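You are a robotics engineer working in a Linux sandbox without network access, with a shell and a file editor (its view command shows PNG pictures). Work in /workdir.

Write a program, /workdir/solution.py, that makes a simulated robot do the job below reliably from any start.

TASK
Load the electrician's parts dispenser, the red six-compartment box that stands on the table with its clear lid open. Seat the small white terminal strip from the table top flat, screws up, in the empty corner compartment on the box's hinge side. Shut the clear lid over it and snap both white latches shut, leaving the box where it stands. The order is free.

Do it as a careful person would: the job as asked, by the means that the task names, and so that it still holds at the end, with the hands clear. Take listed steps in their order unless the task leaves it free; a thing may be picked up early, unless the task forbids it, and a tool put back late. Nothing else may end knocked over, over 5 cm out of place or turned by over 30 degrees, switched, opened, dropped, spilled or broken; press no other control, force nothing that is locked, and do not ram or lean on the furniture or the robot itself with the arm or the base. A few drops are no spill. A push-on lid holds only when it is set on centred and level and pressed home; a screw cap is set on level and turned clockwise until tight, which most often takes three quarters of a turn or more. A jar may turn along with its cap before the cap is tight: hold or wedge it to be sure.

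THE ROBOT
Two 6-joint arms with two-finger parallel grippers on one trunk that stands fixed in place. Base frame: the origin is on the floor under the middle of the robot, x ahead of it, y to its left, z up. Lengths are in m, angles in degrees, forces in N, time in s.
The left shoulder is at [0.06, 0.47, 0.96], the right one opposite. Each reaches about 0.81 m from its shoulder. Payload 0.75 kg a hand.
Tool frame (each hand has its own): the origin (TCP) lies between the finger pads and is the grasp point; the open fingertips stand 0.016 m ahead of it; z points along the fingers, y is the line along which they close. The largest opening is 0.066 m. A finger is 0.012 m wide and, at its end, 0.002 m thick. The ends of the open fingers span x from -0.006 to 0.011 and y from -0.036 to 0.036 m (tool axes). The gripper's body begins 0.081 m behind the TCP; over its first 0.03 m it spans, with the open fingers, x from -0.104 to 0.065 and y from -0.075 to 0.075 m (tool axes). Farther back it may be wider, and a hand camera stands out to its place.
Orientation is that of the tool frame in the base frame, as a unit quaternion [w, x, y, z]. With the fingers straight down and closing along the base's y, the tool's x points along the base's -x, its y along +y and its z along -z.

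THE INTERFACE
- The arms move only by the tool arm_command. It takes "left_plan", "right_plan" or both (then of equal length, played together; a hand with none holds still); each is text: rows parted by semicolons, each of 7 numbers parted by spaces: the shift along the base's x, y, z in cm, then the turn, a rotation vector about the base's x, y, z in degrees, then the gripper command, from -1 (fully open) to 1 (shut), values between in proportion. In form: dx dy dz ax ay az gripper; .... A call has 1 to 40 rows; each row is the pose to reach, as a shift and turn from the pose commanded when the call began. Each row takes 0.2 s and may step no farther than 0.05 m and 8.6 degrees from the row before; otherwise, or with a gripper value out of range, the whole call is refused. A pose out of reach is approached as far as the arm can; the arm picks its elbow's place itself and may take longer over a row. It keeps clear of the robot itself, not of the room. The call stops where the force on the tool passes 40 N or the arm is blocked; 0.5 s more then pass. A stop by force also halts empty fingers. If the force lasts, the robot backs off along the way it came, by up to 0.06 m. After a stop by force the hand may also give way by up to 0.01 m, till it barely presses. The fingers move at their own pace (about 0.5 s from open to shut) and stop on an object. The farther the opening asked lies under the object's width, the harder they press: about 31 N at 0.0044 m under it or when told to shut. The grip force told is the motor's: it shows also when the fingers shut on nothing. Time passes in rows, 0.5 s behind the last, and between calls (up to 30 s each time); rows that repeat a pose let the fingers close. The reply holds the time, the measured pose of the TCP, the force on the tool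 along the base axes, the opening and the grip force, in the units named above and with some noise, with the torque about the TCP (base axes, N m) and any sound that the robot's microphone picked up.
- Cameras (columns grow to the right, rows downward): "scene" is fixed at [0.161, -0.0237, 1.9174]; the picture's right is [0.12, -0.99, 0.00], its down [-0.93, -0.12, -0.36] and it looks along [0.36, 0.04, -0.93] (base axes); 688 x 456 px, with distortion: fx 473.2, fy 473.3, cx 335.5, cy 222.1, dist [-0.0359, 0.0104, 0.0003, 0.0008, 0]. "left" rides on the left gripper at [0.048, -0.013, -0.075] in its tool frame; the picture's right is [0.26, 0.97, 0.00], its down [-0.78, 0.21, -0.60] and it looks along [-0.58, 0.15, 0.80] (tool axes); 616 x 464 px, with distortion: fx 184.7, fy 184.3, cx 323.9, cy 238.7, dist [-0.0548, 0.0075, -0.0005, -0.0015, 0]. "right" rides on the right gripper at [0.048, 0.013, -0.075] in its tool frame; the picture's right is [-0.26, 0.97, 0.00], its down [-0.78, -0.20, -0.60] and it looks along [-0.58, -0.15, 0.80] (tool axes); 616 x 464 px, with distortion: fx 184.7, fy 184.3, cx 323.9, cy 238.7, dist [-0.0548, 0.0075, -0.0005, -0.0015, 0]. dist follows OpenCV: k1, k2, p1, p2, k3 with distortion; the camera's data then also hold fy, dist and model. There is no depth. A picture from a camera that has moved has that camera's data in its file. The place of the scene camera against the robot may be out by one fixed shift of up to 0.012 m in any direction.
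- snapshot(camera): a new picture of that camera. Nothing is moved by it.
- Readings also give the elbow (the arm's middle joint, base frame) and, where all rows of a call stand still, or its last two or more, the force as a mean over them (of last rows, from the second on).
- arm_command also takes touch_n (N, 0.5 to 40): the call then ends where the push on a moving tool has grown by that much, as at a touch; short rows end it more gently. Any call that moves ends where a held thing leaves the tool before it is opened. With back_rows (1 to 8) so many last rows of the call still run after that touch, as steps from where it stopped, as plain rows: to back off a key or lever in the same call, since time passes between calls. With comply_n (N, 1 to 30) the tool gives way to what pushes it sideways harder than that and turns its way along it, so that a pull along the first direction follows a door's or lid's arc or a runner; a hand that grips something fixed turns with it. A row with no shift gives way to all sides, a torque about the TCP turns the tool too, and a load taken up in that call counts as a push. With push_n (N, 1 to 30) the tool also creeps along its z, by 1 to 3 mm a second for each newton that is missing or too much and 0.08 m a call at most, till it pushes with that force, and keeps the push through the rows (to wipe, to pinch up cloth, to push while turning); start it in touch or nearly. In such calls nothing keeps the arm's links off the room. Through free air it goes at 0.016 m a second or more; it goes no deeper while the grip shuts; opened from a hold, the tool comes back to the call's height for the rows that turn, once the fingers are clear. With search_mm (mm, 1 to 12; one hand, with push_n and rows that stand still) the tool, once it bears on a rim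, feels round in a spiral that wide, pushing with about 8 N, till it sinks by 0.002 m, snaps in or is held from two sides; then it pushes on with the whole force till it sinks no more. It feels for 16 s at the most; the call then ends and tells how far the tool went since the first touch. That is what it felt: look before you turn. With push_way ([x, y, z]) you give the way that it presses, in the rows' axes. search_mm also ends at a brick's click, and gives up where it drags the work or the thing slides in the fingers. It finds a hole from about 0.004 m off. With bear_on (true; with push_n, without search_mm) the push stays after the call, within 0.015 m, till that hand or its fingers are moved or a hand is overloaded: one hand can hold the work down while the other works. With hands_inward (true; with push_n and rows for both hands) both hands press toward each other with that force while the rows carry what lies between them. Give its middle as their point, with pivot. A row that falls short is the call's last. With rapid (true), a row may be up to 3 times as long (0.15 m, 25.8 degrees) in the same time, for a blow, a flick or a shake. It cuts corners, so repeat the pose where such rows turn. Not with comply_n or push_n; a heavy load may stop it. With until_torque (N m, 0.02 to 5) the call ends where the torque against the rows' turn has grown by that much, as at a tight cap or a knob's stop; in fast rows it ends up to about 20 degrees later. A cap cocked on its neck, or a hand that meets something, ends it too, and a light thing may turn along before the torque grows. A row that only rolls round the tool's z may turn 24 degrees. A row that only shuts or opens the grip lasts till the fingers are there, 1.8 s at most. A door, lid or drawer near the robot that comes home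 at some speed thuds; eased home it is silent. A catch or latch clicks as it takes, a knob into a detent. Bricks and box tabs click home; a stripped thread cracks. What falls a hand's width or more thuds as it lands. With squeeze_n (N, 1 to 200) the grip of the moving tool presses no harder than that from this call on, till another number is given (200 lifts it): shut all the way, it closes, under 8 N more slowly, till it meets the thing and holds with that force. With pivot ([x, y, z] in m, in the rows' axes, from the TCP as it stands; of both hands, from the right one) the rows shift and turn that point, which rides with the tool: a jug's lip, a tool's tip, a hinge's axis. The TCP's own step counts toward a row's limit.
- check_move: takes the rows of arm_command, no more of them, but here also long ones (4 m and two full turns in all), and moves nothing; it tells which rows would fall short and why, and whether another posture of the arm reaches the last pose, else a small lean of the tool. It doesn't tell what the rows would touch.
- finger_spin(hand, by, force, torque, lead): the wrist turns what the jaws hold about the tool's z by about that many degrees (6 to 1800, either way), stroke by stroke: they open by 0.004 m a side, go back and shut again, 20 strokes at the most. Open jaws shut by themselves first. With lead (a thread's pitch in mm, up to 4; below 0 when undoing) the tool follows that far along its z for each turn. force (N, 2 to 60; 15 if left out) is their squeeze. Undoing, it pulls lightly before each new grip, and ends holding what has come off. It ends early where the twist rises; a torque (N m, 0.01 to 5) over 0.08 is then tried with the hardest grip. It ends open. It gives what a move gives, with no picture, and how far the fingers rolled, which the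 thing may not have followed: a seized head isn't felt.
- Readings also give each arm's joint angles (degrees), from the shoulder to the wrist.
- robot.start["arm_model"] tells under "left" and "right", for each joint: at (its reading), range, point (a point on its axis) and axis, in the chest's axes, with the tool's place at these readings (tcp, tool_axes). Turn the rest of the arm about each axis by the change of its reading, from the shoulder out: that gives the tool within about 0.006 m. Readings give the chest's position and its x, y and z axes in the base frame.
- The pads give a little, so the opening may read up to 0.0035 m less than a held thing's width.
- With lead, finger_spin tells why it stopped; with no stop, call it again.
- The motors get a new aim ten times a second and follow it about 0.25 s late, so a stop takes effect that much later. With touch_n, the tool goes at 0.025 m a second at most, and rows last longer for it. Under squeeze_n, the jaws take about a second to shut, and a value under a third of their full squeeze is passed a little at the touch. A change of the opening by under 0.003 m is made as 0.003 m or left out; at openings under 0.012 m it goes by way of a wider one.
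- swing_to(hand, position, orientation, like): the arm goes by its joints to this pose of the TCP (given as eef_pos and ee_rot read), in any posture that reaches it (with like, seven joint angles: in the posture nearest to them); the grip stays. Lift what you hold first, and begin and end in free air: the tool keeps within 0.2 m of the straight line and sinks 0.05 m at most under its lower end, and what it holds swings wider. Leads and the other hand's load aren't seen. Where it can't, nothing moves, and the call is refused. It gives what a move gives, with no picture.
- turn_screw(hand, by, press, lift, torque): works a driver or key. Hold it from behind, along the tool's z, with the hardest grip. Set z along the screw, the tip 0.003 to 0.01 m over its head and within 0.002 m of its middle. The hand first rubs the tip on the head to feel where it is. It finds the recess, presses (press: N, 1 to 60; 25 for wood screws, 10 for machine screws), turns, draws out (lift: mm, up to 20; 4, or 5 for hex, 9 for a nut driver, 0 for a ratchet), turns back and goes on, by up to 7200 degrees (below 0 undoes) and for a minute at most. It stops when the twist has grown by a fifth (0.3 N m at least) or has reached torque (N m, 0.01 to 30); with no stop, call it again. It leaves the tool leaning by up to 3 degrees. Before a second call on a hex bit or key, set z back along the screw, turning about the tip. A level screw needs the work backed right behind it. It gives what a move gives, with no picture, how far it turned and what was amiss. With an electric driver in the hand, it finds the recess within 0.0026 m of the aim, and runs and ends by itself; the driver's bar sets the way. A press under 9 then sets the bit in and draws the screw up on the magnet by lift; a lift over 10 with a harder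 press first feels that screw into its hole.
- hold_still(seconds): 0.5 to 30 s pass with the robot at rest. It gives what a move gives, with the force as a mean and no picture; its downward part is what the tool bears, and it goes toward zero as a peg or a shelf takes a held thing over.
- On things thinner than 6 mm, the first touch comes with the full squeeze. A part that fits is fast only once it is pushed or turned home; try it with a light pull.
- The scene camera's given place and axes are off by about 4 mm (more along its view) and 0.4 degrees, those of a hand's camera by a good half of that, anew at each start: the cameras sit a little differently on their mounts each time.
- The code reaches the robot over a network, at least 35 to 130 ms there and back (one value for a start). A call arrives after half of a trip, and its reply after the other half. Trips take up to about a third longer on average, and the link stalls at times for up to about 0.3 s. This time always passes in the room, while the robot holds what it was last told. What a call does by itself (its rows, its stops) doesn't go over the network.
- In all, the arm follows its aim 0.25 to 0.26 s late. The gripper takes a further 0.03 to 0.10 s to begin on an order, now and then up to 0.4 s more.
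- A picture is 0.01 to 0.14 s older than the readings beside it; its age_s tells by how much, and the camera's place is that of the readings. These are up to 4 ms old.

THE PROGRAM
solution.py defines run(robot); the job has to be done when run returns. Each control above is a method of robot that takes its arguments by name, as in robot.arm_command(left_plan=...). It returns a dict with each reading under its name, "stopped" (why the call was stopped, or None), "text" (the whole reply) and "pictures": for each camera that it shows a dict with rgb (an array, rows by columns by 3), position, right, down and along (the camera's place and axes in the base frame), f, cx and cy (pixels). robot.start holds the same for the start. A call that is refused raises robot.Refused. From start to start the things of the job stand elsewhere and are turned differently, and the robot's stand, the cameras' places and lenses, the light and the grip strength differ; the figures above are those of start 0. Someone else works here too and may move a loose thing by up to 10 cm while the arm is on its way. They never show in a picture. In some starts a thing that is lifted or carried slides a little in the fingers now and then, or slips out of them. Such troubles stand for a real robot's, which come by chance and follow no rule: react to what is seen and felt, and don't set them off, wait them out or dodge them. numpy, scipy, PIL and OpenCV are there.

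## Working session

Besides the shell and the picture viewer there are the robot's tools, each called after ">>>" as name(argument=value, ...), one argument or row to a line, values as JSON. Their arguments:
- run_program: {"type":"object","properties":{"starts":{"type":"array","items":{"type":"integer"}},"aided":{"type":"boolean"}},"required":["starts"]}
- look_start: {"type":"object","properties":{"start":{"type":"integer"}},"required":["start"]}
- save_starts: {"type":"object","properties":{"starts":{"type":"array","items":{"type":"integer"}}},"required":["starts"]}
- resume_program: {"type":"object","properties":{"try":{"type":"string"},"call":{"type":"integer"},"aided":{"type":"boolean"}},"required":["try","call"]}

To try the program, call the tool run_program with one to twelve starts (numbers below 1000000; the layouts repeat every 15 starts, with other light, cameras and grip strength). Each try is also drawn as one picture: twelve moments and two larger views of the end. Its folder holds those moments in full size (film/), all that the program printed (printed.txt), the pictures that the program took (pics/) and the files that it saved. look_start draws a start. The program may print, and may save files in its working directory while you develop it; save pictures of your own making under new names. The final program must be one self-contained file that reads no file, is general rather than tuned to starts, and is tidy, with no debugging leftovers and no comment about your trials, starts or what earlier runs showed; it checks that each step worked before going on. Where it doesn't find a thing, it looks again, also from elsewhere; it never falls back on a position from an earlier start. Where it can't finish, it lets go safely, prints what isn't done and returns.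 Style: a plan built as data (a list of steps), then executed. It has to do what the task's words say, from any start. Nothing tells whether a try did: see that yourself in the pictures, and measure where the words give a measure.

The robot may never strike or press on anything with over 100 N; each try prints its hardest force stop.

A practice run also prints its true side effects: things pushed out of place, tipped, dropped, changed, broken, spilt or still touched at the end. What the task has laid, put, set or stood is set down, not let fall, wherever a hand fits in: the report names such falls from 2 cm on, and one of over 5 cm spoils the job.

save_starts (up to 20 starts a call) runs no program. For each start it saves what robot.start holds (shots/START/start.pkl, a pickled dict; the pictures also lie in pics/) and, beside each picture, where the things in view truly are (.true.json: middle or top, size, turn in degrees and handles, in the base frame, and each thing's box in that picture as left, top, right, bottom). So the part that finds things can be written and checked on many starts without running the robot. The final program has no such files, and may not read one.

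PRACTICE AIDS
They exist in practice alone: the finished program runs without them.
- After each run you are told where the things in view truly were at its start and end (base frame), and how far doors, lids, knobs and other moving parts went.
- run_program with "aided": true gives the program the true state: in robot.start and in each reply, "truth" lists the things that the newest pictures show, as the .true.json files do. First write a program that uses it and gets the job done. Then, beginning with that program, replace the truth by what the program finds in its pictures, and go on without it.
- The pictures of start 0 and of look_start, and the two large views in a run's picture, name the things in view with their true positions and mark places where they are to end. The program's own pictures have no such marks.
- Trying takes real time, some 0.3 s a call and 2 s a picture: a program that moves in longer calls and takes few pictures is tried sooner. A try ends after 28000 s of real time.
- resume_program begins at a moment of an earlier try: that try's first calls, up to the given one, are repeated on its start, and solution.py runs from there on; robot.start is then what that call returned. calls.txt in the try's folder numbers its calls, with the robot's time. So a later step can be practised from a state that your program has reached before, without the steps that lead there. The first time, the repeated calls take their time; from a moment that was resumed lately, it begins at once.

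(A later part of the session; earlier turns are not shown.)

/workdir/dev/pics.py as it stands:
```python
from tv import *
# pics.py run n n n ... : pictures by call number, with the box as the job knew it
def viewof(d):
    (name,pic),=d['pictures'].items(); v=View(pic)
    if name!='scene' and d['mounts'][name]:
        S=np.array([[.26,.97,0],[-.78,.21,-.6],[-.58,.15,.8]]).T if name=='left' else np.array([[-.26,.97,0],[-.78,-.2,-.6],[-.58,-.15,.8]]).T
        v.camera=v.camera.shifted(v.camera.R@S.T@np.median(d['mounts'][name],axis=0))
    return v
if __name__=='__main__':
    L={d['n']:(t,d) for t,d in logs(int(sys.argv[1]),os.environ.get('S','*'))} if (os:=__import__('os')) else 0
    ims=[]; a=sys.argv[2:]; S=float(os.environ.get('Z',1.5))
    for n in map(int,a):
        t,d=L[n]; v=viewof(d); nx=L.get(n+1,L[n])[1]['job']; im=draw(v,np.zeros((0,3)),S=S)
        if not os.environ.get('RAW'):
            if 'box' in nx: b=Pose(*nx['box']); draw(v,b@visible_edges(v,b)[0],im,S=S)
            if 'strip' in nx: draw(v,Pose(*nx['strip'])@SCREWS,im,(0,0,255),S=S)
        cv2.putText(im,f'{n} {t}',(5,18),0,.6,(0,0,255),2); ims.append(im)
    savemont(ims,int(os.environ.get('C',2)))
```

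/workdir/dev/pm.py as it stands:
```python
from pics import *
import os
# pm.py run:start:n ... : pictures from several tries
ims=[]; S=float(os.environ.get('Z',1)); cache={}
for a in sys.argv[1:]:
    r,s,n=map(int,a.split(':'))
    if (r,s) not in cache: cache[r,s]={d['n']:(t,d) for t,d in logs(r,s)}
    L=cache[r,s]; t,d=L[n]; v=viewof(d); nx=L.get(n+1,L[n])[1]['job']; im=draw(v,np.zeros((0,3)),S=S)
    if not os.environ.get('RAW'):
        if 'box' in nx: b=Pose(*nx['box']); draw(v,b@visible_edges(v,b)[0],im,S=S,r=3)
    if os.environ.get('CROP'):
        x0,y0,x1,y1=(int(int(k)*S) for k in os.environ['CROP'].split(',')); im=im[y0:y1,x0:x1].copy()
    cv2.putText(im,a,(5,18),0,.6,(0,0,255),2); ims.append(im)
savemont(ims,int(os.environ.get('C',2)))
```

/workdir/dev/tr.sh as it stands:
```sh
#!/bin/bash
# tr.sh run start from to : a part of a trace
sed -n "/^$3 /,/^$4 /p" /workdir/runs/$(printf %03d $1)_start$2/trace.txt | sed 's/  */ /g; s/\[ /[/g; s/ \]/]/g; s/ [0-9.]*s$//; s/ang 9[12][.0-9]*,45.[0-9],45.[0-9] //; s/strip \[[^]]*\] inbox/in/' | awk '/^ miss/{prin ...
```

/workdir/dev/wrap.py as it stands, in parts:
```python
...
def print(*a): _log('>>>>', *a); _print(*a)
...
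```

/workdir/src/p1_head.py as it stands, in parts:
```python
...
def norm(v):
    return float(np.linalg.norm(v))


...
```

```bash
cd /workdir/dev; ./tr.sh 24 102 78 92; python3 pm.py 24:102:87
```

```text
78 lay_strip_ready>shift_strip>follow r 141.4 [0.4799 -0.023 0.9156] w 0.0169 20.9 Fz -2.9 | box [0.586 0.173 0.929] [0. 5.9 0.] in [-104. -191. -43.] y-76.0 t2 miss [-0.4 -2. -1.1 -0.3 -0. 0.] q [37. 49. 48. 33. 73. -71.]
79 shift_strip>set_down>lower>follow r 142.2 [0.4819 -0.0194 0.9129] w 0.0169 20.9 Fz -1.7 | box [0.586 0.173 0.929] [0. 5.9 0.] in [-102. -187. -45.] y-76.0 t2 miss [1.6 1.6 0.2 -0.2 -0.2 -0.2] q [37. 50. 46. 33. 73. -71.]
80 shift_strip>set_down>lower>follow r 143.0 [0.4809 -0.0202 0.9072] w 0.0169 20.9 Fz -0.3 | box [0.586 0.173 0.929] [0. 5.9 0.] in [-102. -188. -52.] y-76.0 t2 miss [0.6 0.8 -1.5 -0.2 -0.2 -0.2] q [37. 49. 48. 33. 71. -71.]
81 shift_strip>set_down>lower>follow r 143.8 [0.4809 -0.0203 0.9072] w 0.0169 20.9 Fz 1.8  miss [0.6 0.7 2.5 -0.2 -0.2 -0.2] q [37. 49. 48. 33. 71. -71.]
82 shift_strip>set_down>lower>follow r 144.6 [0.4816 -0.0202 0.9062] w 0.0169 21.0 Fz 10.1 | box [0.586 0.173 0.929] [0. 5.9 0.] in [-101. -188. -52.] y-76.0 t0 miss [1.3 0.8 5.5 0.4 -0.3 -0.1] q [37. 49. 48. 34. 71. -72.]
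83 shift_strip>set_down>lower>follow r 145.4 [0.4821 -0.019 0.9059] w 0.0169 20.8 Fz 17.0 | box [0.586 0.173 0.929] [0. 5.9 0.] in [-101. -186. -52.] y-76.0 t0 miss [1.8 2. 9.2 1.1 -0.3 -0.5] q [37. 49. 49. 34. 70. -72.]
84 shift_strip>set_down>release>follow r 146.2 [0.4821 -0.0189 0.9059] w 0.0169 21.4 Fz 16.1  miss [0. 0.1 0. 0. 0. 0.] q [37. 49. 49. 34. 70. -72.]
85 shift_strip>set_down>release>grip r 147.8 [0.4831 -0.02 0.9017] w 0.0385 0.0 Fz 5.1 
86 lay_strip_ready>shift_strip>set_down>follow r 149.5 [0.4963 -0.0757 0.9824] w 0.0389 0.1 Fz -7.8  miss [-0.3 -0.2 -1.4 -0.6 -0.2 0.3] q [32. 42. 48. 33. 81. -72.]
 track_box None
 track_strip None
>>>> Could not lay the strip ready: the strip is not where it was.
88 clear_hands>park>follow r 154.7 [0.5058 -0.1147 1.0393] w 0.0389 0.1 Fz -9.1  miss [-0.5 -1.4 -1.2 -0.2 0.1 -0.] q [28. 40. 40. 33. 91. -70.]
89 clear_hands>park>travel>swing r 156.5 [0.2963 -0.3468 1.1693] w 0.0389 0.0 Fz 9.9 
90 clear_hands>park>travel>swing r 158.2 [0.325 -0.4698 1.169] w 0.0389 0.0 Fz 3.3 
91 clear_hands>park>travel>swing r 159.1 [0.3033 -0.47 1.1597] w 0.0389 0.1 Fz 10.2 
93 survey_corner>travel>swing l 161.2 [0.273 0.3116 1.1689] w 0.0299 0.1 Fz 10.8 
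94 survey_corner>travel>swing l 163.7 [0.2876 0.3348 1.1687] w 0.0299 0.2 Fz 10.6 
95 survey_corner>travel>swing l 165.6 [0.5793 0.136 1.0359] w 0.0299 0.1 Fz -6.1 
 track_box (([-0.4,4.2,-13.7,2.6,-0.9,1.]),([140,22]),([0.2,8.2,2.]))
97 survey_corner>follow l 167.2 [0.5957 0.1306 0.9823] w 0.0299 0.1 Fz 6.1  miss [0.4 0. 1.9 0.1 -0.2 -0.1] q [30. 33. 65. 9. 45. 164.]
 track_box (([0.9,0.2,-0.8,-0.9,-0.6,0.2]),([144,21]),([-0.8,7.6,2.1]))
 track_strip None
 track_strip None
 seatings [(-40,34.2),(-42,36.4)]
99 survey_corner>follow l 171.6 [0.5781 0.1476 1.0129] w 0.0299 0.1 Fz 1.6  miss [0. 0.4 -0.9 -0. 0.5 -0.] q [30. 27. 69. 10. 47. 164.]
100 overviews>park>travel>swing l 173.6 [0.2921 0.3384 1.1683] w 0.0299 0.0 Fz 8.3 
101 overviews>park>travel>swing l 176.0 [0.2724 0.3129 1.1683] w 0.0299 0.0 Fz 0.9 
102 overviews>park>travel>swing l 177.2 [0.3008 0.2906 1.2012] w 0.0299 0.1 Fz -14.0 
104 hover>go>travel>swing l 182.6 [0.2729 0.3116 1.1686] w 0.0299 0.2 Fz 11.3 
105 hover>go>travel>swing l 184.8 [0.2509 0.2871 1.1683] w 0.0299 0.0 Fz 7.5 
106 hover>go>travel>swing l 186.6 [0.4656 0.0158 0.9957] w 0.0299 0.2 Fz -5.4 
107 strip_is_ready>hover>go>follow l 187.9 [0.4693 0.0129 0.9866] w 0.0659 0.0 Fz -4.5  miss [0.9 -1. -0.4 -0. -0.1 -0.2] q [44. 40. 47. 14. 71. 147.]
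 track_box (([-4.,5.7,-1.6,0.3,-0.2,-0.1]),([81,44]),([-0.5,7.3,2.]))
 track_strip (([4.4,7.5,2.,-0.3,5.,0.8]),np.int64(12),'inbox',([-101.4,-187.8,-52.4]))
109 strip_is_ready>hover>go>follow l 192.3 [0.4803 0.0216 0.9886] w 0.0659 0.0 Fz -8.1  miss [-0.2 -0.2 -0.6 0.1 -0. 0.1] q [42. 45. 38. 17. 79. 148.]
 track_box (([0.2,-0.8,0.2,0.4,0.6,0.1]),([95,47]),([-0.1,7.9,2.2]))
 track_strip (([-0.4,-0.2,-0.4,-2.,-2.9,0.4]),np.int64(12),'inbox',([-101.5,-187.4,-52.7]))
111 pick_strip>take>follow l 196.9 [0.4793 0.003 0.9401] w 0.04 0.1 Fz 1.5  miss [-0.2 0.6 -2.9 -0. -0.1 -0.1] q [43. 44. 49. 17. 65. 145.]
 track_box None
 track_strip (([0.7,0.5,1.2,1.4,-0.6,-0.3]),np.int64(12),'inbox',([-101.,-186.8,-51.4]))
113 pick_strip>take>follow l 198.7 [0.4815 -0.0081 0.9213] w 0.04 0.2 Fz -3.8  miss [-0.5 0.8 -0.7 0.1 -0.1 -0.3] q [44. 48. 45. 15. 66. 146.]
 track_box None
 track_strip (([-0.,-0.1,0.4,2.3,-2.9,0.1]),np.int64(12),'inbox',([-100.6,-186.5,-51.]))
115 pick_strip>take>follow l 200.3 [0.4839 -0.0192 0.8996] w 0.04 0.1 Fz -1.0  miss [-0.2 0.7 -0.1 -0.1 -0.2 0.1] q [46. 51. 43. 11. 64. 149.]
 track_box None
 track_strip (([0.2,0.4,0.2,-2.1,2.1,0.]),np.int64(12),'inbox',([-100.7,-186.4,-50.8]))
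117 pick_strip>take>grip l 202.8 [0.4856 -0.0209 0.9006] w 0.0173 21.2 Fz 3.8 | box [0.586 0.173 0.929] [0. 5.9 0.] in [-99. -186. -51.] y-75.0 t2
118 carry_strip>follow l 204.0 [0.4813 -0.0074 0.9301] w 0.0173 20.8 Fz 0.1 | box [0.586 0.173 0.929] [0. 5.9 0.] in [-106. -173. -23.] y-74.0 t3 miss [0.8 -0.3 -2.3 0.1 -0. 0.2] q [46. 47. 45. 11. 65. 149.]
 track_strip (([0.6,-0.,-0.5,1.1,-0.6,1.3]),np.int64(12),'inbox',([-109.9,-167.5,-25.1]))
120 carry_strip>follow l 206.1 [0.468 0.0252 0.9987] w 0.0173 21.0 Fz -7.4 | box [0.586 0.173 0.929] [0. 5.9 0.] in [-126. -140. 45.] y-75.0 t2 miss [-0.9 1.4 -4.7 0.7 0.7 -0.] q [44. 38. 49. 11. 72. 148.]
 track_strip (([-0.,0.,-0.3,0.8,-0.3,-0.2]),np.int64(12),'inbox',([-131.2,-135.3,41.1]))
122 carry_strip>follow l 209.0 [0.6043 0.1345 1.0038] w 0.0173 20.8 Fz 0.9 | box [0.586 0.173 0.929] [0. 5.9 0.] in [5. -36. 63.] y-39.0 t13 miss [-0.1 -0.4 0.4 -0.1 0.2 -0.1] q [28. 36. 54. 14. 55. 166.]
 track_strip (([0.,0.1,0.5,-1.4,-0.,0.1]),np.int64(12),'inbox',([4.2,-37.9,64.6]))
 track_box (([-0.3,-0.7,0.4,0.1,0.6,-0.]),([93,35]),([-0.7,8.2,2.1]))
125 seat_strip>follow l 211.4 [0.6196 0.118 0.9747] w 0.0173 21.3 Fz -6.5 | box [0.586 0.173 0.929] [0. 5.9 0.] in [23. -53. 35.] y-39.0 t12 miss [0.6 0.3 -0.3 0.1 -0.3 0.4] q [29. 43. 47. 13. 56. 168.]
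 track_box (([-0.6,0.6,-0.4,-0.4,-1.,0.]),([101,26]),([-1.1,7.1,2.1]))
 track_strip (([0.,0.,0.2,-0.1,-0.2,0.]),np.int64(12),'inbox',([22.5,-54.5,36.]))
127 seat_strip>lower_into_cell>follow l 213.6 [0.6248 0.1107 0.9602] w 0.0173 20.8 Fz -2.9 | box [0.586 0.173 0.929] [0. 5.9 0.] in [29. -60. 21.] y-39.0 t13 miss [-0.1 0. -0.9 0.3 0.2 -0.1] q [29. 45. 46. 13. 54. 167.]
 track_box (([-0.1,0.,0.4,-0.1,-0.1,0.]),([86,16]),([-1.2,7.,2.1]))
 track_strip (([-0.,-0.,-0.1,0.,0.2,-0.1]),np.int64(12),'inbox',([29.7,-61.4,21.9]))
129 seat_strip>lower_into_cell>follow l 215.8 [0.6305 0.1058 0.9518] w 0.0173 21.7 Fz -3.0 | box [0.586 0.173 0.929] [0. 5.9 0.] in [36. -65. 13.] y-40.0 t13 miss [0.7 0.3 -0.4 -0. 0.1 -0.2] q [29. 48. 44. 13. 54. 167.]
 track_box (([0.4,-0.2,0.2,0.,-0.1,0.]),([77,16]),([-1.2,6.9,2.2]))
 track_strip (([0.,-0.1,-0.1,0.7,-0.1,-0.]),np.int64(12),'inbox',([36.4,-66.6,13.7]))
131 seat_strip>lower_into_cell>lower>follow l 217.2 [0.6282 0.1056 0.9427] w 0.0173 21.6 Fz 4.7 | box [0.586 0.173 0.929] [0. 5.9 0.] in [34. -65. 5.] y-39.0 t12 miss [-1.2 0.7 -1.9 0.1 0.5 0.1] q [30. 48. 43. 13. 55. 168.]
132 seat_strip>lower_into_cell>lower>follow l 218.0 [0.6286 0.105 0.9405] w 0.0173 21.4 Fz 2.9 | box [0.586 0.173 0.929] [0. 5.9 0.] in [35. -65. 2.] y-39.0 t12 miss [-0.4 0.2 -0.1 -0.2 0.2 0.1] q [30. 49. 43. 13. 55. 168.]
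133 seat_strip>lower_into_cell>lower>follow l 218.8 [0.6288 0.1049 0.9366] w 0.0173 21.3 Fz 2.9 | box [0.586 0.173 0.929] [0. 5.9 0.] in [35. -66. -2.] y-39.0 t12 miss [0.2 0.3 0. -0.1 0.3 0.1] q [30. 49. 43. 13. 55. 168.]
134 seat_strip>lower_into_cell>lower>follow l 219.6 [0.6294 0.1041 0.9315] w 0.0173 20.9 Fz 5.0 | box [0.586 0.173 0.929] [0. 5.9 0.] in [37. -66. -7.] y-39.0 t11 miss [1.2 -0.3 -1. -0.1 -0.3 0.2] q [30. 50. 43. 12. 54. 168.]
 track_box (([-0.2,0.5,-0.4,0.3,-0.2,-0.1]),([59,13]),([-0.9,6.6,2.1]))
 track_strip (([0.,0.1,0.2,-0.9,0.2,0.]),np.int64(12),'inbox',([36.9,-67.8,-5.9]))
136 seat_strip>lower_into_cell>lower>follow l 221.0 [0.6255 0.1057 0.9219] w 0.0173 21.5 Fz -3.0 | box [0.586 0.173 0.929] [0. 5.9 0.] in [34. -65. -16.] y-40.0 t10 miss [-1.9 1. -4.7 0.3 0.7 0.1] q [30. 50. 44. 12. 55. 168.]
137 seat_strip>lower_into_cell>lower>follow l 221.8 [0.628 0.104 0.9229] w 0.0173 20.9 Fz 1.4 | box [0.586 0.173 0.929] [0. 5.9 0.] in [36. -66. -15.] y-40.0 t10 miss [1. -0.6 0.3 0. -0.3 0.1] q [30. 50. 43. 11. 54. 168.]
138 seat_strip>lower_into_cell>lower>follow l 222.6 [0.6252 0.1044 0.9159] w 0.0173 20.9 Fz -0.4 | box [0.586 0.173 0.929] [0. 5.9 0.] in [34. -66. -22.] y-40.0 t9 miss [-1.4 -0.1 -2.6 0.4 0.4 -0.2] q [30. 51. 43. 12. 55. 168.]
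139 seat_strip>lower_into_cell>lower>follow l 223.4 [0.6271 0.1035 0.9148] w 0.0173 20.8 Fz -3.0 | box [0.585 0.174 0.928] [-0. 5.5 0.5] in [35. -68. -23.] y-40.0 t10 miss [1. -0.9 0.2 -0.1 -0.1 0.2] q [30. 51. 44. 12. 54. 168.]
140 seat_strip>lower_into_cell>lower>follow l 224.2 [0.6274 0.1036 0.9149] w 0.0173 20.6 Fz 1.0 | box [0.585 0.174 0.928] [-0. 5.5 0.5] in [36. -68. -23.] y-40.0 t10 miss [1.8 -0.7 4.3 -0.2 -0.4 0.3] q [30. 50. 45. 12. 53. 168.]
141 seat_strip>lower_into_cell>lower>follow l 225.1 [0.6276 0.1035 0.9149] w 0.0173 21.4 Fz 1.7 | box [0.585 0.174 0.928] [-0. 5.5 0.5] in [36. -68. -23.] y-40.0 t11 miss [2.4 -0.8 8.3 -0.3 -0.9 0.2] q [30. 50. 45. 12. 52. 168.]
 track_box (([0.5,0.2,0.2,0.1,0.3,0.1]),([67,10]),([-0.8,7.,2.1]))
 track_strip (([-0.,0.2,0.4,-0.7,-2.7,0.6]),np.int64(10),'inbox',([36.8,-68.,-21.5]))
143 seat_strip>release>follow l 226.7 [0.6274 0.1035 0.915] w 0.0173 20.1 Fz 0.9  miss [-1.2 -0.4 -0.4 -0.1 0.1 -0.] q [30. 50. 46. 12. 52. 168.]
144 seat_strip>release>grip l 228.3 [0.6271 0.1029 0.9163] w 0.0248 0.0 Fz -2.0 | box [0.585 0.174 0.928] [0.4 5.3 0.5] in [37. -68. -30.] y-40.0 t5
145 seat_strip>follow l 230.4 [0.5996 0.1314 0.9772] w 0.0252 0.1 Fz 1.7 | box [0.586 0.175 0.929] [-0. 5.9 0.5] in [36. -68. -30.] y-40.0 t6 miss [-0.1 -0.4 3.4 -0.2 -0.3 -0.1] q [29. 37. 58. 13. 52. 166.]
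 track_box (([-0.2,1.2,-0.7,-0.,0.1,0.1]),([145,15]),([-0.8,7.,2.2]))
 track_strip (([3.6,-1.1,0.4,-3.2,-2.6,4.]),np.int64(10),'inbox',([38.1,-68.8,-29.6]))
147 look_over_box>go>travel>swing l 235.0 [0.2935 0.341 1.1688] w 0.0252 0.0 Fz 8.1 
148 look_over_box>go>travel>swing l 236.5 [0.2849 0.3299 1.1689] w 0.0252 0.0 Fz 3.5 
149 look_over_box>go>travel>swing l 238.4 [0.4858 0.1475 1.0103] w 0.0252 0.1 Fz 3.4 
150 look_over_box>go>follow l 239.7 [0.4879 0.148 1.0013] w 0.0659 0.0 Fz 6.3  miss [0.8 -0.2 3. -0.3 -0.8 0.1] q [32. 16. 86. 18. 48. 112.]
 track_box (([0.8,2.7,-2.,-0.7,0.3,-0.1]),([233,46]),([-1.5,7.3,2.]))
152 shut_lid>grip l 242.1 [0.4881 0.1493 0.9996] w 0.0439 0.1 Fz 5.6 
153 shut_lid>travel>swing l 244.1 [0.2846 0.3292 1.1645] w 0.0439 0.0 Fz -7.5 
154 shut_lid>travel>swing l 245.6 [0.3232 0.4914 1.1663] w 0.0439 0.2 Fz -7.2 
155 shut_lid>travel>swing l 247.7 [0.6391 0.3435 1.0669] w 0.0439 0.0 Fz -4.4 
 track_box (([2.1,-7.2,11.7,1.,0.1,-1.2]),([190,64]),([-0.5,7.5,0.9]))
157 shut_lid>follow l 249.8 [0.6511 0.3239 1.0673] w 0.0439 0.0 Fz -5.0  miss [-0.8 -1. -2.6 0.2 0.4 0.2] q [-3. 37. 55. 65. 73. 97.]
 track_box (([-1.9,-0.2,-1.2,-0.1,-0.2,0.]),([193,55]),([-0.5,7.3,1.]))
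159 shut_lid>follow l 251.6 [0.6585 0.3054 1.0559] w 0.0439 0.0 Fz -1.5  miss [1.4 1.8 -2.6 0.4 0.1 0.1] q [-1. 39. 54. 65. 71. 96.]
 track_box (([1.,0.1,0.1,-0.,0.2,-0.2]),([182,57]),([-0.6,7.5,0.8]))
161 shut_lid>follow l 253.8 [0.6693 0.2735 1.043] w 0.0439 0.1 Fz -3.3  miss [-0.5 0.1 -0.9 0. -0. 0.1] q [3. 43. 50. 65. 68. 98.]
162 shut_lid>follow l 255.2 [0.6466 0.2734 1.0472] w 0.0241 0.5 Fz 0.7 | box [0.584 0.173 0.928] [2.3 2.1 0.5] ang 87.5,45.5,45.3 in [37. -68. -30.] y-40.0 t3 miss [0.4 0.2 1.8 0.1 -0.2 -0.1] q [3. 37. 60. 67. 67. 82.]
 track_box (([-3.9,-1.6,-1.3,2.1,-4.1,0.3]),([172,54]),([1.5,3.3,1.2]))
164 shut_lid>follow l 258.0 [0.6001 0.2682 1.0457] w 0.0241 0.1 Fz -0.3 | box [0.582 0.172 0.927] [3.2 -0. 0.5] ang 66.8,45.6,45.3 in [36. -69. -31.] y-40.0 t3 miss [1.2 0.8 2.9 0.2 -0.3 0.3] q [4. 25. 80. 70. 60. 49.]
 track_box (([-0.6,-2.1,-1.,0.7,-1.1,-0.2]),([226,35]),([2.2,2.2,1.1]))
166 shut_lid>follow l 260.6 [0.5647 0.2643 1.0238] w 0.0241 0.1 Fz -1.3 | box [0.582 0.17 0.927] [3.2 0. 0.9] ang 47.0,45.6,45.3 in [37. -69. -31.] y-40.0 t3 miss [0.3 0.1 3.7 0.2 -0.2 0.1] q [5. 20. 92. 74. 56. 22.]
 track_box (([1.,-1.6,-1.3,-0.4,-0.3,0.5]),([240,32]),([1.8,1.9,1.6]))
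168 shut_lid>follow l 263.7 [0.5367 0.2628 0.9691] w 0.0241 0.2 Fz 5.2 | box [0.582 0.17 0.927] [3.2 0. 0.9] ang 10.1,45.6,45.3 in [37. -69. -31.] y-40.0 t3 miss [0.2 -0.9 0.9 -0. 0. -0.1] q [6. 20. 104. 83. 54. -19.]
 track_box None
170 shut_lid>follow l 268.6 [0.534 0.3034 0.9631] w 0.0241 0.1 Fz -6.1 thud | box [0.582 0.17 0.927] [3.2 -0. 0.5] ang -0.0,45.6,45.4 in [37. -68. -31.] y-40.0 t3 miss [0.8 -0.4 2.8 -0.2 0.1 0.1] q [-0. 20. 106. 82. 58. -27.]
171 shut_lid>follow l 270.2 [0.5064 0.3201 1.0484] w 0.0241 0.2 Fz -8.3  miss [0.3 0. 3.8 -0.2 -0.2 -0.] q [-3. 8. 106. 74. 63. -14.]
172 look_over_box>go>travel>swing l 272.5 [0.3249 0.4824 1.1643] w 0.0241 0.2 Fz -9.3 
173 look_over_box>go>travel>swing l 274.9 [0.2734 0.317 1.1673] w 0.0241 0.1 Fz -2.0 
174 look_over_box>go>travel>swing l 277.0 [0.4785 0.1354 1.007] w 0.0241 0.1 Fz 6.8 
175 shut_lid>look_over_box>go>follow l 278.3 [0.4788 0.1363 0.9923] w 0.0659 0.0 Fz 1.8  miss [-0.6 -0.4 -0.6 -0.1 0.1 0.1] q [36. 15. 89. 11. 43. 116.]
 track_box (([-2.3,7.6,-7.9,0.8,-1.,0.8]),([204,75]),([2.6,0.8,2.4]))
177 snap_latch>go>follow l 279.8 [0.4801 0.1374 0.9765] w 0.0659 0.1 Fz 5.8  miss [-0.2 -0.6 2.1 -0.3 0.5 0.2] q [36. 16. 91. 9. 40. 117.]
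 track_box (([0.4,0.2,0.,-0.,0.,0.1]),([190,80]),([2.6,0.8,2.5]))
179 snap_latch>follow l 281.8 [0.4929 0.126 0.9495] w 0.0659 0.2 Fz -0.8  miss [0.6 -0. 0. -0.1 -0.1 0.1] q [37. 21. 90. 9. 37. 117.]
 track_box (([0.,0.3,0.5,0.,0.1,0.1]),([191,77]),([2.6,0.9,2.5]))
181 snap_latch>follow l 283.9 [0.5012 0.118 0.9312] w 0.0659 0.1 Fz 1.0  miss [0.4 0.6 -0.6 -0. -0.2 0.] q [37. 24. 88. 9. 35. 117.]
 track_box (([-0.3,0.,0.3,0.4,-0.1,0.2]),([141,127]),([2.9,0.8,2.8]))
183 snap_latch>follow l 285.7 [0.5044 0.1133 0.9295] w 0.0659 0.1 Fz 3.2 | box [0.583 0.168 0.927] [3.2 0. 0.9] ang -0.0,45.6,45.4 in [37. -69. -31.] y-40.0 t3 miss [0.6 -0.5 4.6 -0.2 -0.4 0.] q [37. 25. 87. 8. 35. 118.]
184 snap_latch>pinch_latch>follow l 286.6 [0.5049 0.1131 0.929] w 0.0659 0.1 Fz 14.3  miss [1.1 -0.7 4.1 -0. -0.6 -0.4] q [37. 25. 87. 8. 35. 118.]
185 snap_latch>pinch_latch>follow l 287.6 [0.5076 0.1124 0.9306] w 0.0587 1.7 Fz 8.6 | box [0.583 0.167 0.927] [2.8 0.2 0.9] ang -0.0,45.6,42.6 in [37. -68. -30.] y-40.0 t3 miss [0.1 -1.5 4.1 -0.3 -0.1 -0.2] q [37. 26. 86. 9. 36. 117.]
186 snap_latch>pinch_latch>follow l 288.6 [0.5092 0.1124 0.9331] w 0.0547 2.1 Fz 6.4 | box [0.583 0.167 0.927] [2.8 0.2 0.9] ang -0.0,45.6,31.3 in [37. -68. -30.] y-40.0 t3 miss [-0.3 -1.5 4.1 -0. -0.5 -0.3] q [36. 27. 83. 10. 40. 117.]
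187 snap_latch>pinch_latch>follow l 289.6 [0.5111 0.1123 0.935] w 0.05 1.1 Fz 9.0 | box [0.583 0.167 0.927] [2.8 0.2 0.9] ang -0.0,45.6,21.3 in [37. -68. -30.] y-40.0 t3 miss [-0.4 -1.6 4.3 -0.1 -0.5 -0.8] q [36. 27. 80. 12. 43. 116.]
188 snap_latch>pinch_latch>follow l 290.6 [0.5123 0.112 0.936] w 0.0475 1.9 Fz 11.5 | box [0.583 0.167 0.927] [2.8 0.2 0.9] ang -0.0,45.6,14.4 in [37. -68. -30.] y-40.0 t3 miss [-1.3 -2. 4.2 0.1 -0.6 -0.5] q [35. 28. 79. 12. 45. 116.]
189 snap_latch>pinch_latch>follow l 291.6 [0.5135 0.1121 0.937] w 0.0446 2.8 Fz 15.5 | box [0.583 0.167 0.927] [2.8 0.2 0.9] ang -0.0,45.6,7.7 in [36. -68. -30.] y-40.0 t3 miss [-1.6 -1.9 4.3 0.2 -0.2 -0.6] q [35. 29. 77. 13. 47. 116.]
190 snap_latch>pinch_latch>follow l 293.1 [0.5141 0.112 0.9387] w 0.0443 8.9 Fz 16.2 | box [0.583 0.167 0.927] [2.8 0.2 0.9] ang -0.0,45.7,6.3 in [36. -68. -30.] y-40.0 t3 miss [-2. -2. 4.6 -0. -0.5 -1.] q [34. 30. 75. 15. 51. 115.]
191 snap_latch>pinch_latch>follow l 294.6 [0.5148 0.1121 0.9403] w 0.041 7.9 Fz 16.4 click | box [0.582 0.167 0.927] [2.8 0.2 0.5] ang -0.0,45.7,-0.0 in [38. -68. -30.] y-40.0 t3 miss [-1.8 -1.8 4.9 -0. -0.6 -1.] q [34. 31. 71. 16. 55. 116.]
192 snap_latch>pinch_latch>grip l 296.6 [0.5156 0.1125 0.94] w 0.0446 2.7 Fz 16.6 | box [0.584 0.168 0.927] [2.8 0.2 1.4] ang -0.0,45.7,0.0 in [35. -69. -30.] y-39.0 t3
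193 snap_latch>pinch_latch>follow l 297.8 [0.5166 0.1123 0.9406] w 0.0428 0.1 Fz 3.1 | box [0.584 0.168 0.927] [2.8 0.2 1.4] ang -0.0,45.7,0.0 in [36. -69. -30.] y-39.0 t3 miss [1. -0.2 0.6 -0.4 0.1 0.6] q [34. 32. 71. 16. 55. 117.]
194 snap_latch>pinch_latch>follow l 299.2 [0.5149 0.1155 0.9431] w 0.05 0.0 Fz -3.8 | box [0.585 0.168 0.927] [3.3 0.1 1.4] ang -0.0,45.7,0.0 in [36. -69. -30.] y-39.0 t3 miss [-0.5 0.8 -2.9 0.3 0.4 -0.1] q [33. 31. 71. 16. 56. 116.]
195 snap_latch>follow l 300.8 [0.5061 0.1344 0.9817] w 0.05 0.0 Fz -0.8  miss [-0.3 0.8 -1.7 0.3 0. -0.2] q [32. 26. 72. 16. 60. 116.]
 track_box (([2.6,-2.,0.3,-0.4,0.2,0.7]),([176,86]),([2.6,1.1,3.5]))
197 snap_latch>go>travel>swing l 303.7 [0.2861 0.3285 1.1683] w 0.05 0.1 Fz 8.4 
198 snap_latch>go>travel>swing l 304.7 [0.3066 0.3709 1.1685] w 0.05 0.0 Fz 8.5 
199 snap_latch>go>travel>swing l 306.8 [0.4764 0.2569 0.9936] w 0.05 0.1 Fz 6.6 
200 snap_latch>go>follow l 308.1 [0.4767 0.2573 0.982] w 0.0659 0.0 Fz 7.2  miss [0.3 -0.8 0.5 0. 0. 0.1] q [22. 5. 106. 20. 40. 97.]
 track_box (([4.1,-0.3,0.9,-0.4,-0.1,-0.1]),([171,107]),([2.2,1.,3.5]))
202 snap_latch>follow l 310.5 [0.4921 0.245 0.9583] w 0.0659 0.0 Fz 0.1  miss [-0. -1.3 1.6 0. 0. -0.2] q [22. 10. 104. 22. 37. 95.]
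 track_box (([0.,0.,0.4,0.3,-0.,0.3]),([167,91]),([2.5,0.9,3.8]))
204 snap_latch>follow l 312.4 [0.5001 0.2365 0.9397] w 0.0659 0.1 Fz 0.1  miss [-0.3 -0.5 0.6 -0.2 0.3 0.2] q [23. 13. 103. 22. 34. 96.]
 track_box (([0.,0.2,0.1,-0.3,0.1,-0.2]),([149,99]),([2.2,1.,3.6]))
206 snap_latch>follow l 314.3 [0.5035 0.2341 0.9348] w 0.0659 0.1 Fz 3.4 | box [0.586 0.168 0.926] [2.3 0. 1.8] ang -0.0,45.7,0.0 in [35. -70. -31.] y-39.0 t3 miss [-0.2 -0.2 2.4 -0. -0.5 -0.1] q [23. 14. 103. 23. 33. 94.]
207 snap_latch>pinch_latch>follow l 315.4 [0.5039 0.2336 0.9346] w 0.0659 0.1 Fz 4.3 | box [0.587 0.167 0.926] [2.3 0.5 1.9] ang -0.0,45.7,0.0 in [36. -69. -30.] y-39.0 t3 miss [0.2 -0.7 2.2 -0.1 -0.3 -0.3] q [23. 14. 103. 23. 33. 94.]
208 snap_latch>pinch_latch>follow l 316.4 [0.5059 0.2333 0.9357] w 0.0587 1.4 Fz 6.3 | box [0.585 0.166 0.926] [2.3 0.5 2.3] ang -0.0,44.3,0.0 in [36. -69. -30.] y-38.0 t3 miss [-1.5 -1.2 1.6 0.2 -0.3 -0.5] q [23. 14. 102. 23. 34. 94.]
209 snap_latch>pinch_latch>follow l 317.4 [0.5079 0.233 0.9386] w 0.0544 0.6 Fz 7.1 | box [0.586 0.166 0.926] [2.3 0.4 2.3] ang -0.0,32.3,0.0 in [35. -70. -30.] y-38.0 t3 miss [-1.5 -1.5 2.1 -0.1 -0.1 -0.7] q [22. 15. 99. 23. 39. 95.]
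210 snap_latch>pinch_latch>follow l 318.4 [0.5099 0.2331 0.9405] w 0.0508 1.2 Fz 9.2 | box [0.586 0.166 0.926] [2.3 0.4 2.3] ang -0.0,23.8,0.0 in [35. -70. -30.] y-38.0 t3 miss [-1.6 -1.5 2.3 -0. -0.3 -0.7] q [22. 16. 97. 23. 42. 96.]
211 snap_latch>pinch_latch>follow l 319.4 [0.5112 0.2333 0.9415] w 0.0468 2.7 Fz 12.1 | box [0.586 0.167 0.926] [2.3 0.5 2.8] ang -0.0,14.4,0.0 in [35. -70. -30.] y-38.0 t3 miss [-2.3 -1.4 2.2 0.1 -0.3 -0.9] q [22. 17. 96. 23. 43. 96.]
212 snap_latch>pinch_latch>follow l 320.4 [0.5125 0.2332 0.9424] w 0.0439 2.6 Fz 14.6 | box [0.585 0.167 0.926] [2.3 0.5 2.3] ang -0.0,7.8,0.0 in [36. -69. -30.] y-38.0 t2 miss [-2.6 -1.5 2.2 0.2 -0.5 -1.] q [22. 17. 95. 23. 45. 96.]
213 snap_latch>pinch_latch>follow l 321.3 [0.5128 0.2333 0.9437] w 0.0436 8.3 Fz 15.6 | box [0.585 0.166 0.926] [2.3 0.5 2.3] ang -0.0,6.0,0.0 in [36. -69. -30.] y-38.0 t2 miss [-3.2 -1.4 2.1 0.3 -0.5 -1.1] q [21. 19. 92. 23. 49. 98.]
214 snap_latch>pinch_latch>follow l 322.9 [0.5134 0.2331 0.9454] w 0.0403 8.1 Fz 17.4 click | box [0.585 0.166 0.926] [2.3 0.5 2.3] ang -0.0,-0.0,0.0 in [35. -69. -30.] y-38.0 t2 miss [-3.2 -1.6 2.5 0.1 -0.6 -1.] q [21. 20. 89. 23. 53. 99.]
215 snap_latch>pinch_latch>grip l 324.2 [0.5129 0.2328 0.9451] w 0.0439 3.0 Fz 18.3 | box [0.587 0.167 0.926] [2.3 0.4 2.8] ang -0.0,0.0,0.0 in [35. -70. -30.] y-38.0 t2
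216 snap_latch>pinch_latch>follow l 325.2 [0.5139 0.2326 0.9459] w 0.0425 0.1 Fz 3.2 | box [0.587 0.167 0.926] [1.8 0.7 2.8] ang -0.0,0.0,0.0 in [35. -71. -31.] y-38.0 t2 miss [1. -0.2 0.8 -0.4 0.2 0.8] q [20. 20. 89. 23. 53. 100.]
217 snap_latch>pinch_latch>follow l 326.4 [0.5134 0.2351 0.9528] w 0.0497 0.1 Fz -6.5 | box [0.587 0.165 0.927] [3.2 0.5 2.3] ang -0.0,0.0,0.0 in [35. -69. -30.] y-38.0 t3 miss [0.7 0. 1.6 -0.1 -0.2 -0.1] q [20. 19. 89. 24. 54. 100.]
218 snap_latch>follow l 328.0 [0.5046 0.2544 0.9929] w 0.0497 0.0 Fz -8.5  miss [-0. 0.6 0.1 0.1 0.1 -0.] q [18. 15. 88. 23. 60. 100.]
 track_box (([1.4,-4.4,-0.4,0.2,0.1,0.9]),([182,100]),([2.4,1.2,4.5]))
220 clear_hands>park>follow l 331.0 [0.491 0.2844 1.0559] w 0.0497 0.0 Fz -8.8  miss [-0.9 0.7 0.4 0.2 -0. -0.2] q [15. 9. 84. 22. 71. 101.]
221 clear_hands>park>travel>swing l 332.5 [0.3178 0.4016 1.1682] w 0.0497 0.0 Fz 8.6 
222 clear_hands>park>travel>swing l 334.1 [0.2726 0.3139 1.1688] w 0.0497 0.1 Fz -1.3 
223 clear_hands>park>travel>swing l 335.2 [0.3011 0.2903 1.2005] w 0.0497 0.0 Fz -13.8 
>>>> Done: the strip is seated, the lid is shut and both latches have clicked.
```

View /tmp/m.png

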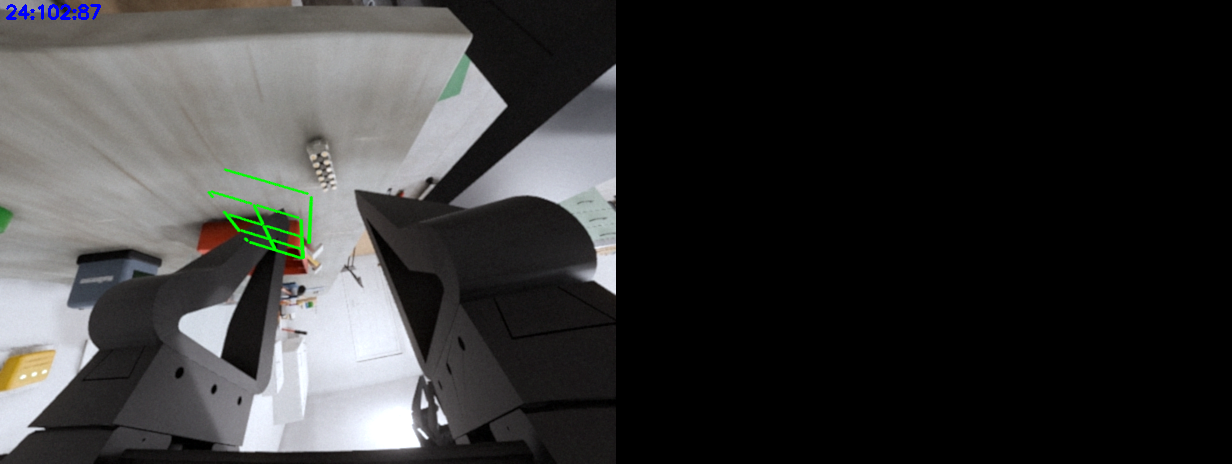

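```bash
cd /workdir; grep -n "stopped" runs/0{19,20,21,22,23,24}_start*/trace.txt | cut -c1-200 | grep -v '>>>>' | head -30; grep -h -A12 -E "^7[0-9] " runs/024_start13/trace.txt | sed 's/  */ /g' | cut -c1-220 | head -30
```

```text
runs/021_start2/trace.txt:197:129 snap_latch>follow l 185.8 [0.4641 0.0187 0.9391] w 0.0398 2.2 Fz 0.1 stopped in row 2 (left hand): the force on the tool passed its limit at 40 N (the readings are fr
runs/021_start3/trace.txt:82:58 withdraw>put_back>follow l 91.8 [ 0.3934 -0.0697  0.9333] w 0.0 18.2 Fz -4.0 stopped in row 1 (left hand): the held thing left the tool; the commanded pose is now the m
runs/021_start3/trace.txt:94:    raise Trouble(f'the {self.side} arm was stopped: {reply["stopped"]}')
runs/021_start3/trace.txt:95:<run_path>.Trouble: the left arm was stopped: stopped in row 1 (left hand): the held thing left the tool; the commanded pose is now the measured one
runs/022_start0/trace.txt:216:131 attempt>snap_latch>pinch_latch>follow l 182.4 [0.512  0.0667 0.9473] w 0.0427 1.4 Fz 2.7 stopped in row 2 (left hand): the force on the tool passed its limit at 40 N 
runs/022_start0/trace.txt:263:160 attempt>snap_latch>pinch_latch>follow l 218.1 [0.5168 0.0643 0.9474] w 0.0439 1.7 Fz 0.3 stopped in row 2 (left hand): the force on the tool passed its limit at 40 N 
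runs/022_start4/trace.txt:100:62 attempt>carry_strip>follow l 98.7 [ 0.4153 -0.0661  0.9302] w 0.0 25.7 Fz -6.2 stopped in row 3 (left hand): the held thing left the tool; the commanded pose is now th
runs/022_start8/trace.txt:262:156 attempt>snap_latch>pinch_latch>follow l 215.4 [0.4565 0.1006 0.9367] w 0.0406 0.0 Fz 1.4 stopped in row 2 (left hand): the force on the tool passed its limit at 40 N 
runs/024_start100/trace.txt:182:113 seat_strip>lower_into_cell>follow l 175.8 [ 0.5739 -0.0006  0.9446] w 0.017 24.0 Fz 3.0 stopped in row 2 (left hand): the force on the tool passed its limit at 40 N
runs/024_start13/trace.txt:130:77 seat_strip>lower_into_cell>lower>follow l 113.7 [0.5779 0.0515 0.9198] w 0.0169 25.6 Fz 3.0 stopped in row 2 (left hand): the force on the tool passed its limit at 40
runs/024_start13/trace.txt:252:149 seat_strip>follow l 212.5 [0.5811 0.0536 0.9258] w 0.0249 0.1 Fz -2.4 stopped in row 3 (left hand): the force on the tool passed its limit at 40 N (the readings are 
71 seat_strip>lower_into_cell>lower>follow l 108.4 [0.58 0.0531 0.9373] w 0.0169 26.1 Fz -3.1 | box [0.536 0.123 0.929] [0. 5.9 0. ] ang 91.9,45.5,45.3 strip [0.569 0.057 0.925] inbox [ 33. -66. -0.] y-31.0 t11
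 miss [-1.5 1.3 -5.5 0.4 0.6 0.1] q [ 39. 54. 31. -2. 68. -172.]
72 seat_strip>lower_into_cell>lower>follow l 109.3 [0.5814 0.051 0.9356] w 0.0169 25.9 Fz 4.0 | box [0.536 0.123 0.929] [0. 5.9 0. ] ang 91.9,45.5,45.3 strip [0.571 0.055 0.924] inbox [ 35. -68. -1.] y-31.0 t11
 miss [ 0.3 -0.9 -3.2 0. 0.2 0.1] q [ 39. 54. 31. -2. 68. -172.]
73 seat_strip>lower_into_cell>lower>follow l 110.1 [0.5809 0.0512 0.9316] w 0.0169 26.4 Fz -0.4 | box [0.536 0.123 0.929] [0. 5.9 0. ] ang 91.9,45.5,45.3 strip [0.57 0.055 0.92 ] inbox [ 35. -68. -5.] y-31.0 t11
 miss [ 0.1 -0.7 -3.1 0.1 -0. 0.1] q [ 39. 54. 31. -2. 68. -172.]
74 seat_strip>lower_into_cell>lower>follow l 110.9 [0.5808 0.0512 0.9314] w 0.0169 25.4 Fz 5.0 
 miss [ 0.3 -0.8 0.8 -0.2 -0.3 0.1] q [ 39. 54. 31. -2. 67. -172.]
 track_box (([0.3,-0.3,0.4,0.,0.1,-0.1]),([90,7]),([1.6,5.9,-0.3])) 0.4s
 track_strip (([-0.,-0.,0.2,-0.1,0.3,0.1]),np.int64(12),'inbox',([35.3,-68.6,-5.2])) 0.3s
76 seat_strip>lower_into_cell>lower>follow l 112.5 [0.5766 0.0531 0.9176] w 0.0169 26.0 Fz -5.5 | box [0.536 0.123 0.929] [0. 5.9 0. ] ang 91.9,45.5,45.3 strip [0.566 0.058 0.906] inbox [ 32. -65. -20.] y-32.0 t9
 miss [-3.7 1.4 -8. 1. 1. -0.3] q [ 39. 55. 31. -2. 69. -173.]
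77 seat_strip>lower_into_cell>lower>follow l 113.7 [0.5779 0.0515 0.9198] w 0.0169 25.6 Fz 3.0 stopped in row 2 (left hand): the force on the tool passed its limit at 40 N (the readings are from after the stop); the comm
>>>> Could not seat the strip: the left arm was stopped: stopped in row 2 (left hand): the force on the tool passed its limit at 40 N (the readings are from after the stop); the commanded pose is now the measured one.
78 clear_hands>put_back>follow l 115.1 [0.5826 0.0536 0.9504] w 0.0169 25.3 Fz -8.6 | box [0.536 0.124 0.929] [-0. 5.9 0.5] ang 92.0,45.5,45.3 strip [0.573 0.058 0.939] inbox [ 35. -66. 14.] y-31.0 t12
 miss [-1.5 2.3 0.3 0.3 -0.1 -0.1] q [ 39. 52. 33. -2. 67. -172.]
79 clear_hands>put_back>follow l 116.5 [0.5531 0.0696 1.0033] w 0.0169 26.2 Fz 3.2 | box [0.536 0.124 0.929] [-0. 5.9 0.5] ang 92.0,45.5,45.3 strip [0.543 0.073 0.992] inbox [ -0. -51. 64.] y-32.0 t12
 miss [-0.3 0.8 -2.7 -0.1 -0.1 -0. ] q [ 40. 41. 44. -2. 67. -172.]
80 clear_hands>put_back>follow l 118.9 [0.3882 0.0136 0.9965] w 0.0169 26.3 Fz -8.5 | box [0.536 0.124 0.929] [-0. 5.9 0.5] ang 92.0,45.5,45.3 strip [0.374 0.016 0.986] inbox [-168. -106. 40.] y-23.0 t2
 miss [-0.2 1.6 -9.5 0.5 0.7 -0.1] q [ 58. 35. 52. -12. 81. -145.]
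81 clear_hands>put_back>follow l 122.5 [0.4192 0.0041 0.9067] w 0.0169 25.9 Fz -1.7 | box [0.536 0.124 0.929] [-0. 5.9 0.5] ang 92.0,45.5,45.3 strip [0.405 0.008 0.896] inbox [-128. -115. -46.] y-23.0 t1
 miss [-0.8 0.3 -6.5 0.1 0.6 -0.1] q [ 56. 42. 56. -12. 69. -144.]
82 put_back>set_down>lower>follow l 123.2 [0.4207 0.0042 0.9094] w 0.0169 25.8 Fz -3.4 | box [0.536 0.124 0.929] [-0. 5.9 0.5] ang 92.0,45.5,45.3 strip [0.407 0.008 0.898] inbox [-127. -115. -44.] y-23.0 t1
 miss [-1.1 1.1 -1.3 0.5 0.2 -0. ] q [ 56. 43. 55. -12. 70. -144.]
83 put_back>set_down>lower>follow l 124.0 [0.4231 0.0015 0.9078] w 0.0169 25.9 Fz 5.3 | box [0.536 0.124 0.929] [-0. 5.9 0.5] ang 92.0,45.5,45.3 strip [0.409 0.005 0.897] inbox [-124. -118. -45.] y-23.0 t1
 miss [ 1.3 -1.6 1.1 -0.2 -0.3 -0.4] q [ 56. 43. 55. -12. 69. -145.]
84 put_back>set_down>lower>follow l 124.8 [0.4238 0.0023 0.9068] w 0.0169 26.1 Fz 5.9 | box [0.536 0.124 0.929] [-0. 5.9 0.5] ang 92.0,45.5,45.3 strip [0.41 0.005 0.896] inbox [-123. -118. -46.] y-23.0 t1
 miss [ 2. -0.8 4.1 -0.3 -0.3 -0. ] q [ 56. 43. 55. -12. 69. -144.]
85 put_back>set_down>lower>follow l 125.6 [0.4238 0.0023 0.8988] w 0.0169 25.9 Fz 7.1 | box [0.536 0.124 0.929] [-0. 5.9 0.5] ang 92.0,45.5,45.3 strip [0.41 0.005 0.888] inbox [-123. -118. -54.] y-22.0 t1
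```

```bash
cd /workdir; cat > dev/t30.py <<'E'
import re,glob,numpy as np
rows=[]
for f in sorted(glob.glob('runs/02[1-4]_start*/trace.txt')):
    last=''
    for l in open(f):
        if l[0].isdigit(): last=' '.join(l.split()[:2])
        m=re.search(r'track_box \(\(\[([^\]]*)\]\),\(\[(\d+),(\d+)\]\)',l)
        if m:
            d=np.array([float(x) for x in m[1].split(',')]); rows.append((np.linalg.norm(d[:3]),np.linalg.norm(d[3:]),int(m[2]),int(m[3]),f.split('/')[1],last))
print(len(rows))
for r in rows:
    if (r[0]>12 or r[1]>5) and r[2]<110: print('%.0f %.1f'%r[:2],*r[2:])
print(sorted([round(r[0]) for r in rows])[-30:])
E
python3 dev/t30.py; grep -n -B8 "cannot be taken" runs/024_start100/trace.txt | sed 's/  */ /g' | cut -c1-200
```

```text
779
12 5.6 54 44 022_start0 39 lay_strip_ready>shift_strip>set_down>follow
12 5.8 74 10 022_start0 47 strip_is_ready>hover>go>follow
20 5.7 97 41 022_start10 50 strip_is_ready>hover>go>follow
6 6.5 80 14 022_start10 85 seat_strip>lower_into_cell>lower>follow
14 3.8 47 40 022_start4 22 shift_strip>hover>go>follow
42 20.9 85 71 022_start4 24 shift_strip>hover>go>follow
19 1.8 68 9 022_start4 26 lay_strip_ready>shift_strip>take>follow
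12 5.2 85 13 023_start0 47 strip_is_ready>hover>go>follow
4 6.2 83 18 023_start11 129 seat_strip>lower_into_cell>lower>follow
48 6.7 0 308 024_start102 71 lay_strip_ready>shift_strip>take>follow
24 30.9 91 194 024_start103 22 lay_strip_ready>shift_strip>take>follow
21 5.1 52 45 024_start104 42 shift_strip>hover>go>follow
12 3.1 63 55 024_start104 63 lay_strip_ready>shift_strip>set_down>follow
12 4.7 76 40 024_start105 37 lay_strip_ready>shift_strip>set_down>follow
15 5.5 63 10 024_start105 45 strip_is_ready>hover>go>follow
15 2.5 90 29 024_start106 47 strip_is_ready>hover>go>follow
35 8.1 59 40 024_start107 22 lay_strip_ready>shift_strip>take>follow
21 3.1 103 39 024_start107 43 shift_strip>hover>go>follow
134 18.4 80 84 024_start13 22 lay_strip_ready>shift_strip>take>follow
17 5.6 91 63 024_start14 48 strip_is_ready>hover>go>follow
[23, 23, 23, 24, 24, 24, 24, 24, 24, 24, 25, 27, 28, 29, 30, 31, 33, 34, 35, 36, 42, 44, 44, 45, 48, 59, 80, 90, 92, 134]
89-57 pick_strip>take>follow l 99.2 [ 0.4106 -0.0758 0.9375] w 0.04 0.1 Fz -6.3 
90- miss [ 0.3 1.1 -2.9 0.2 -0. -0.2] q [ 60. 51. 37. -10. 70. -162.]
91- track_box (([-3.7,-2.9,1.2,0.5,-0.,0.2]),([63,38]),([2.8,2.4,0.4])) 0.5s
92- track_strip (([-3.6,-2.5,1.4,1.,-0.1,0.1]),np.int64(12),'inbox',([-116.6,-158.3,-53.1])) 0.6s
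93-59 pick_strip>take>follow l 101.4 [ 0.4152 -0.0863 0.917 ] w 0.04 0.0 Fz -4.0 
94- miss [ 0.1 0.1 -2.2 0.1 0.3 -0.1] q [ 60. 58. 27. -10. 73. -162.]
95- track_box None 0.2s
96- track_strip (([-1.,-1.1,0.6,1.8,-1.6,0.1]),np.int64(12),'inbox',([-117.4,-159.2,-52.5])) 0.3s
97:>>>> Could not pick up the strip: the strip cannot be taken this way.
```

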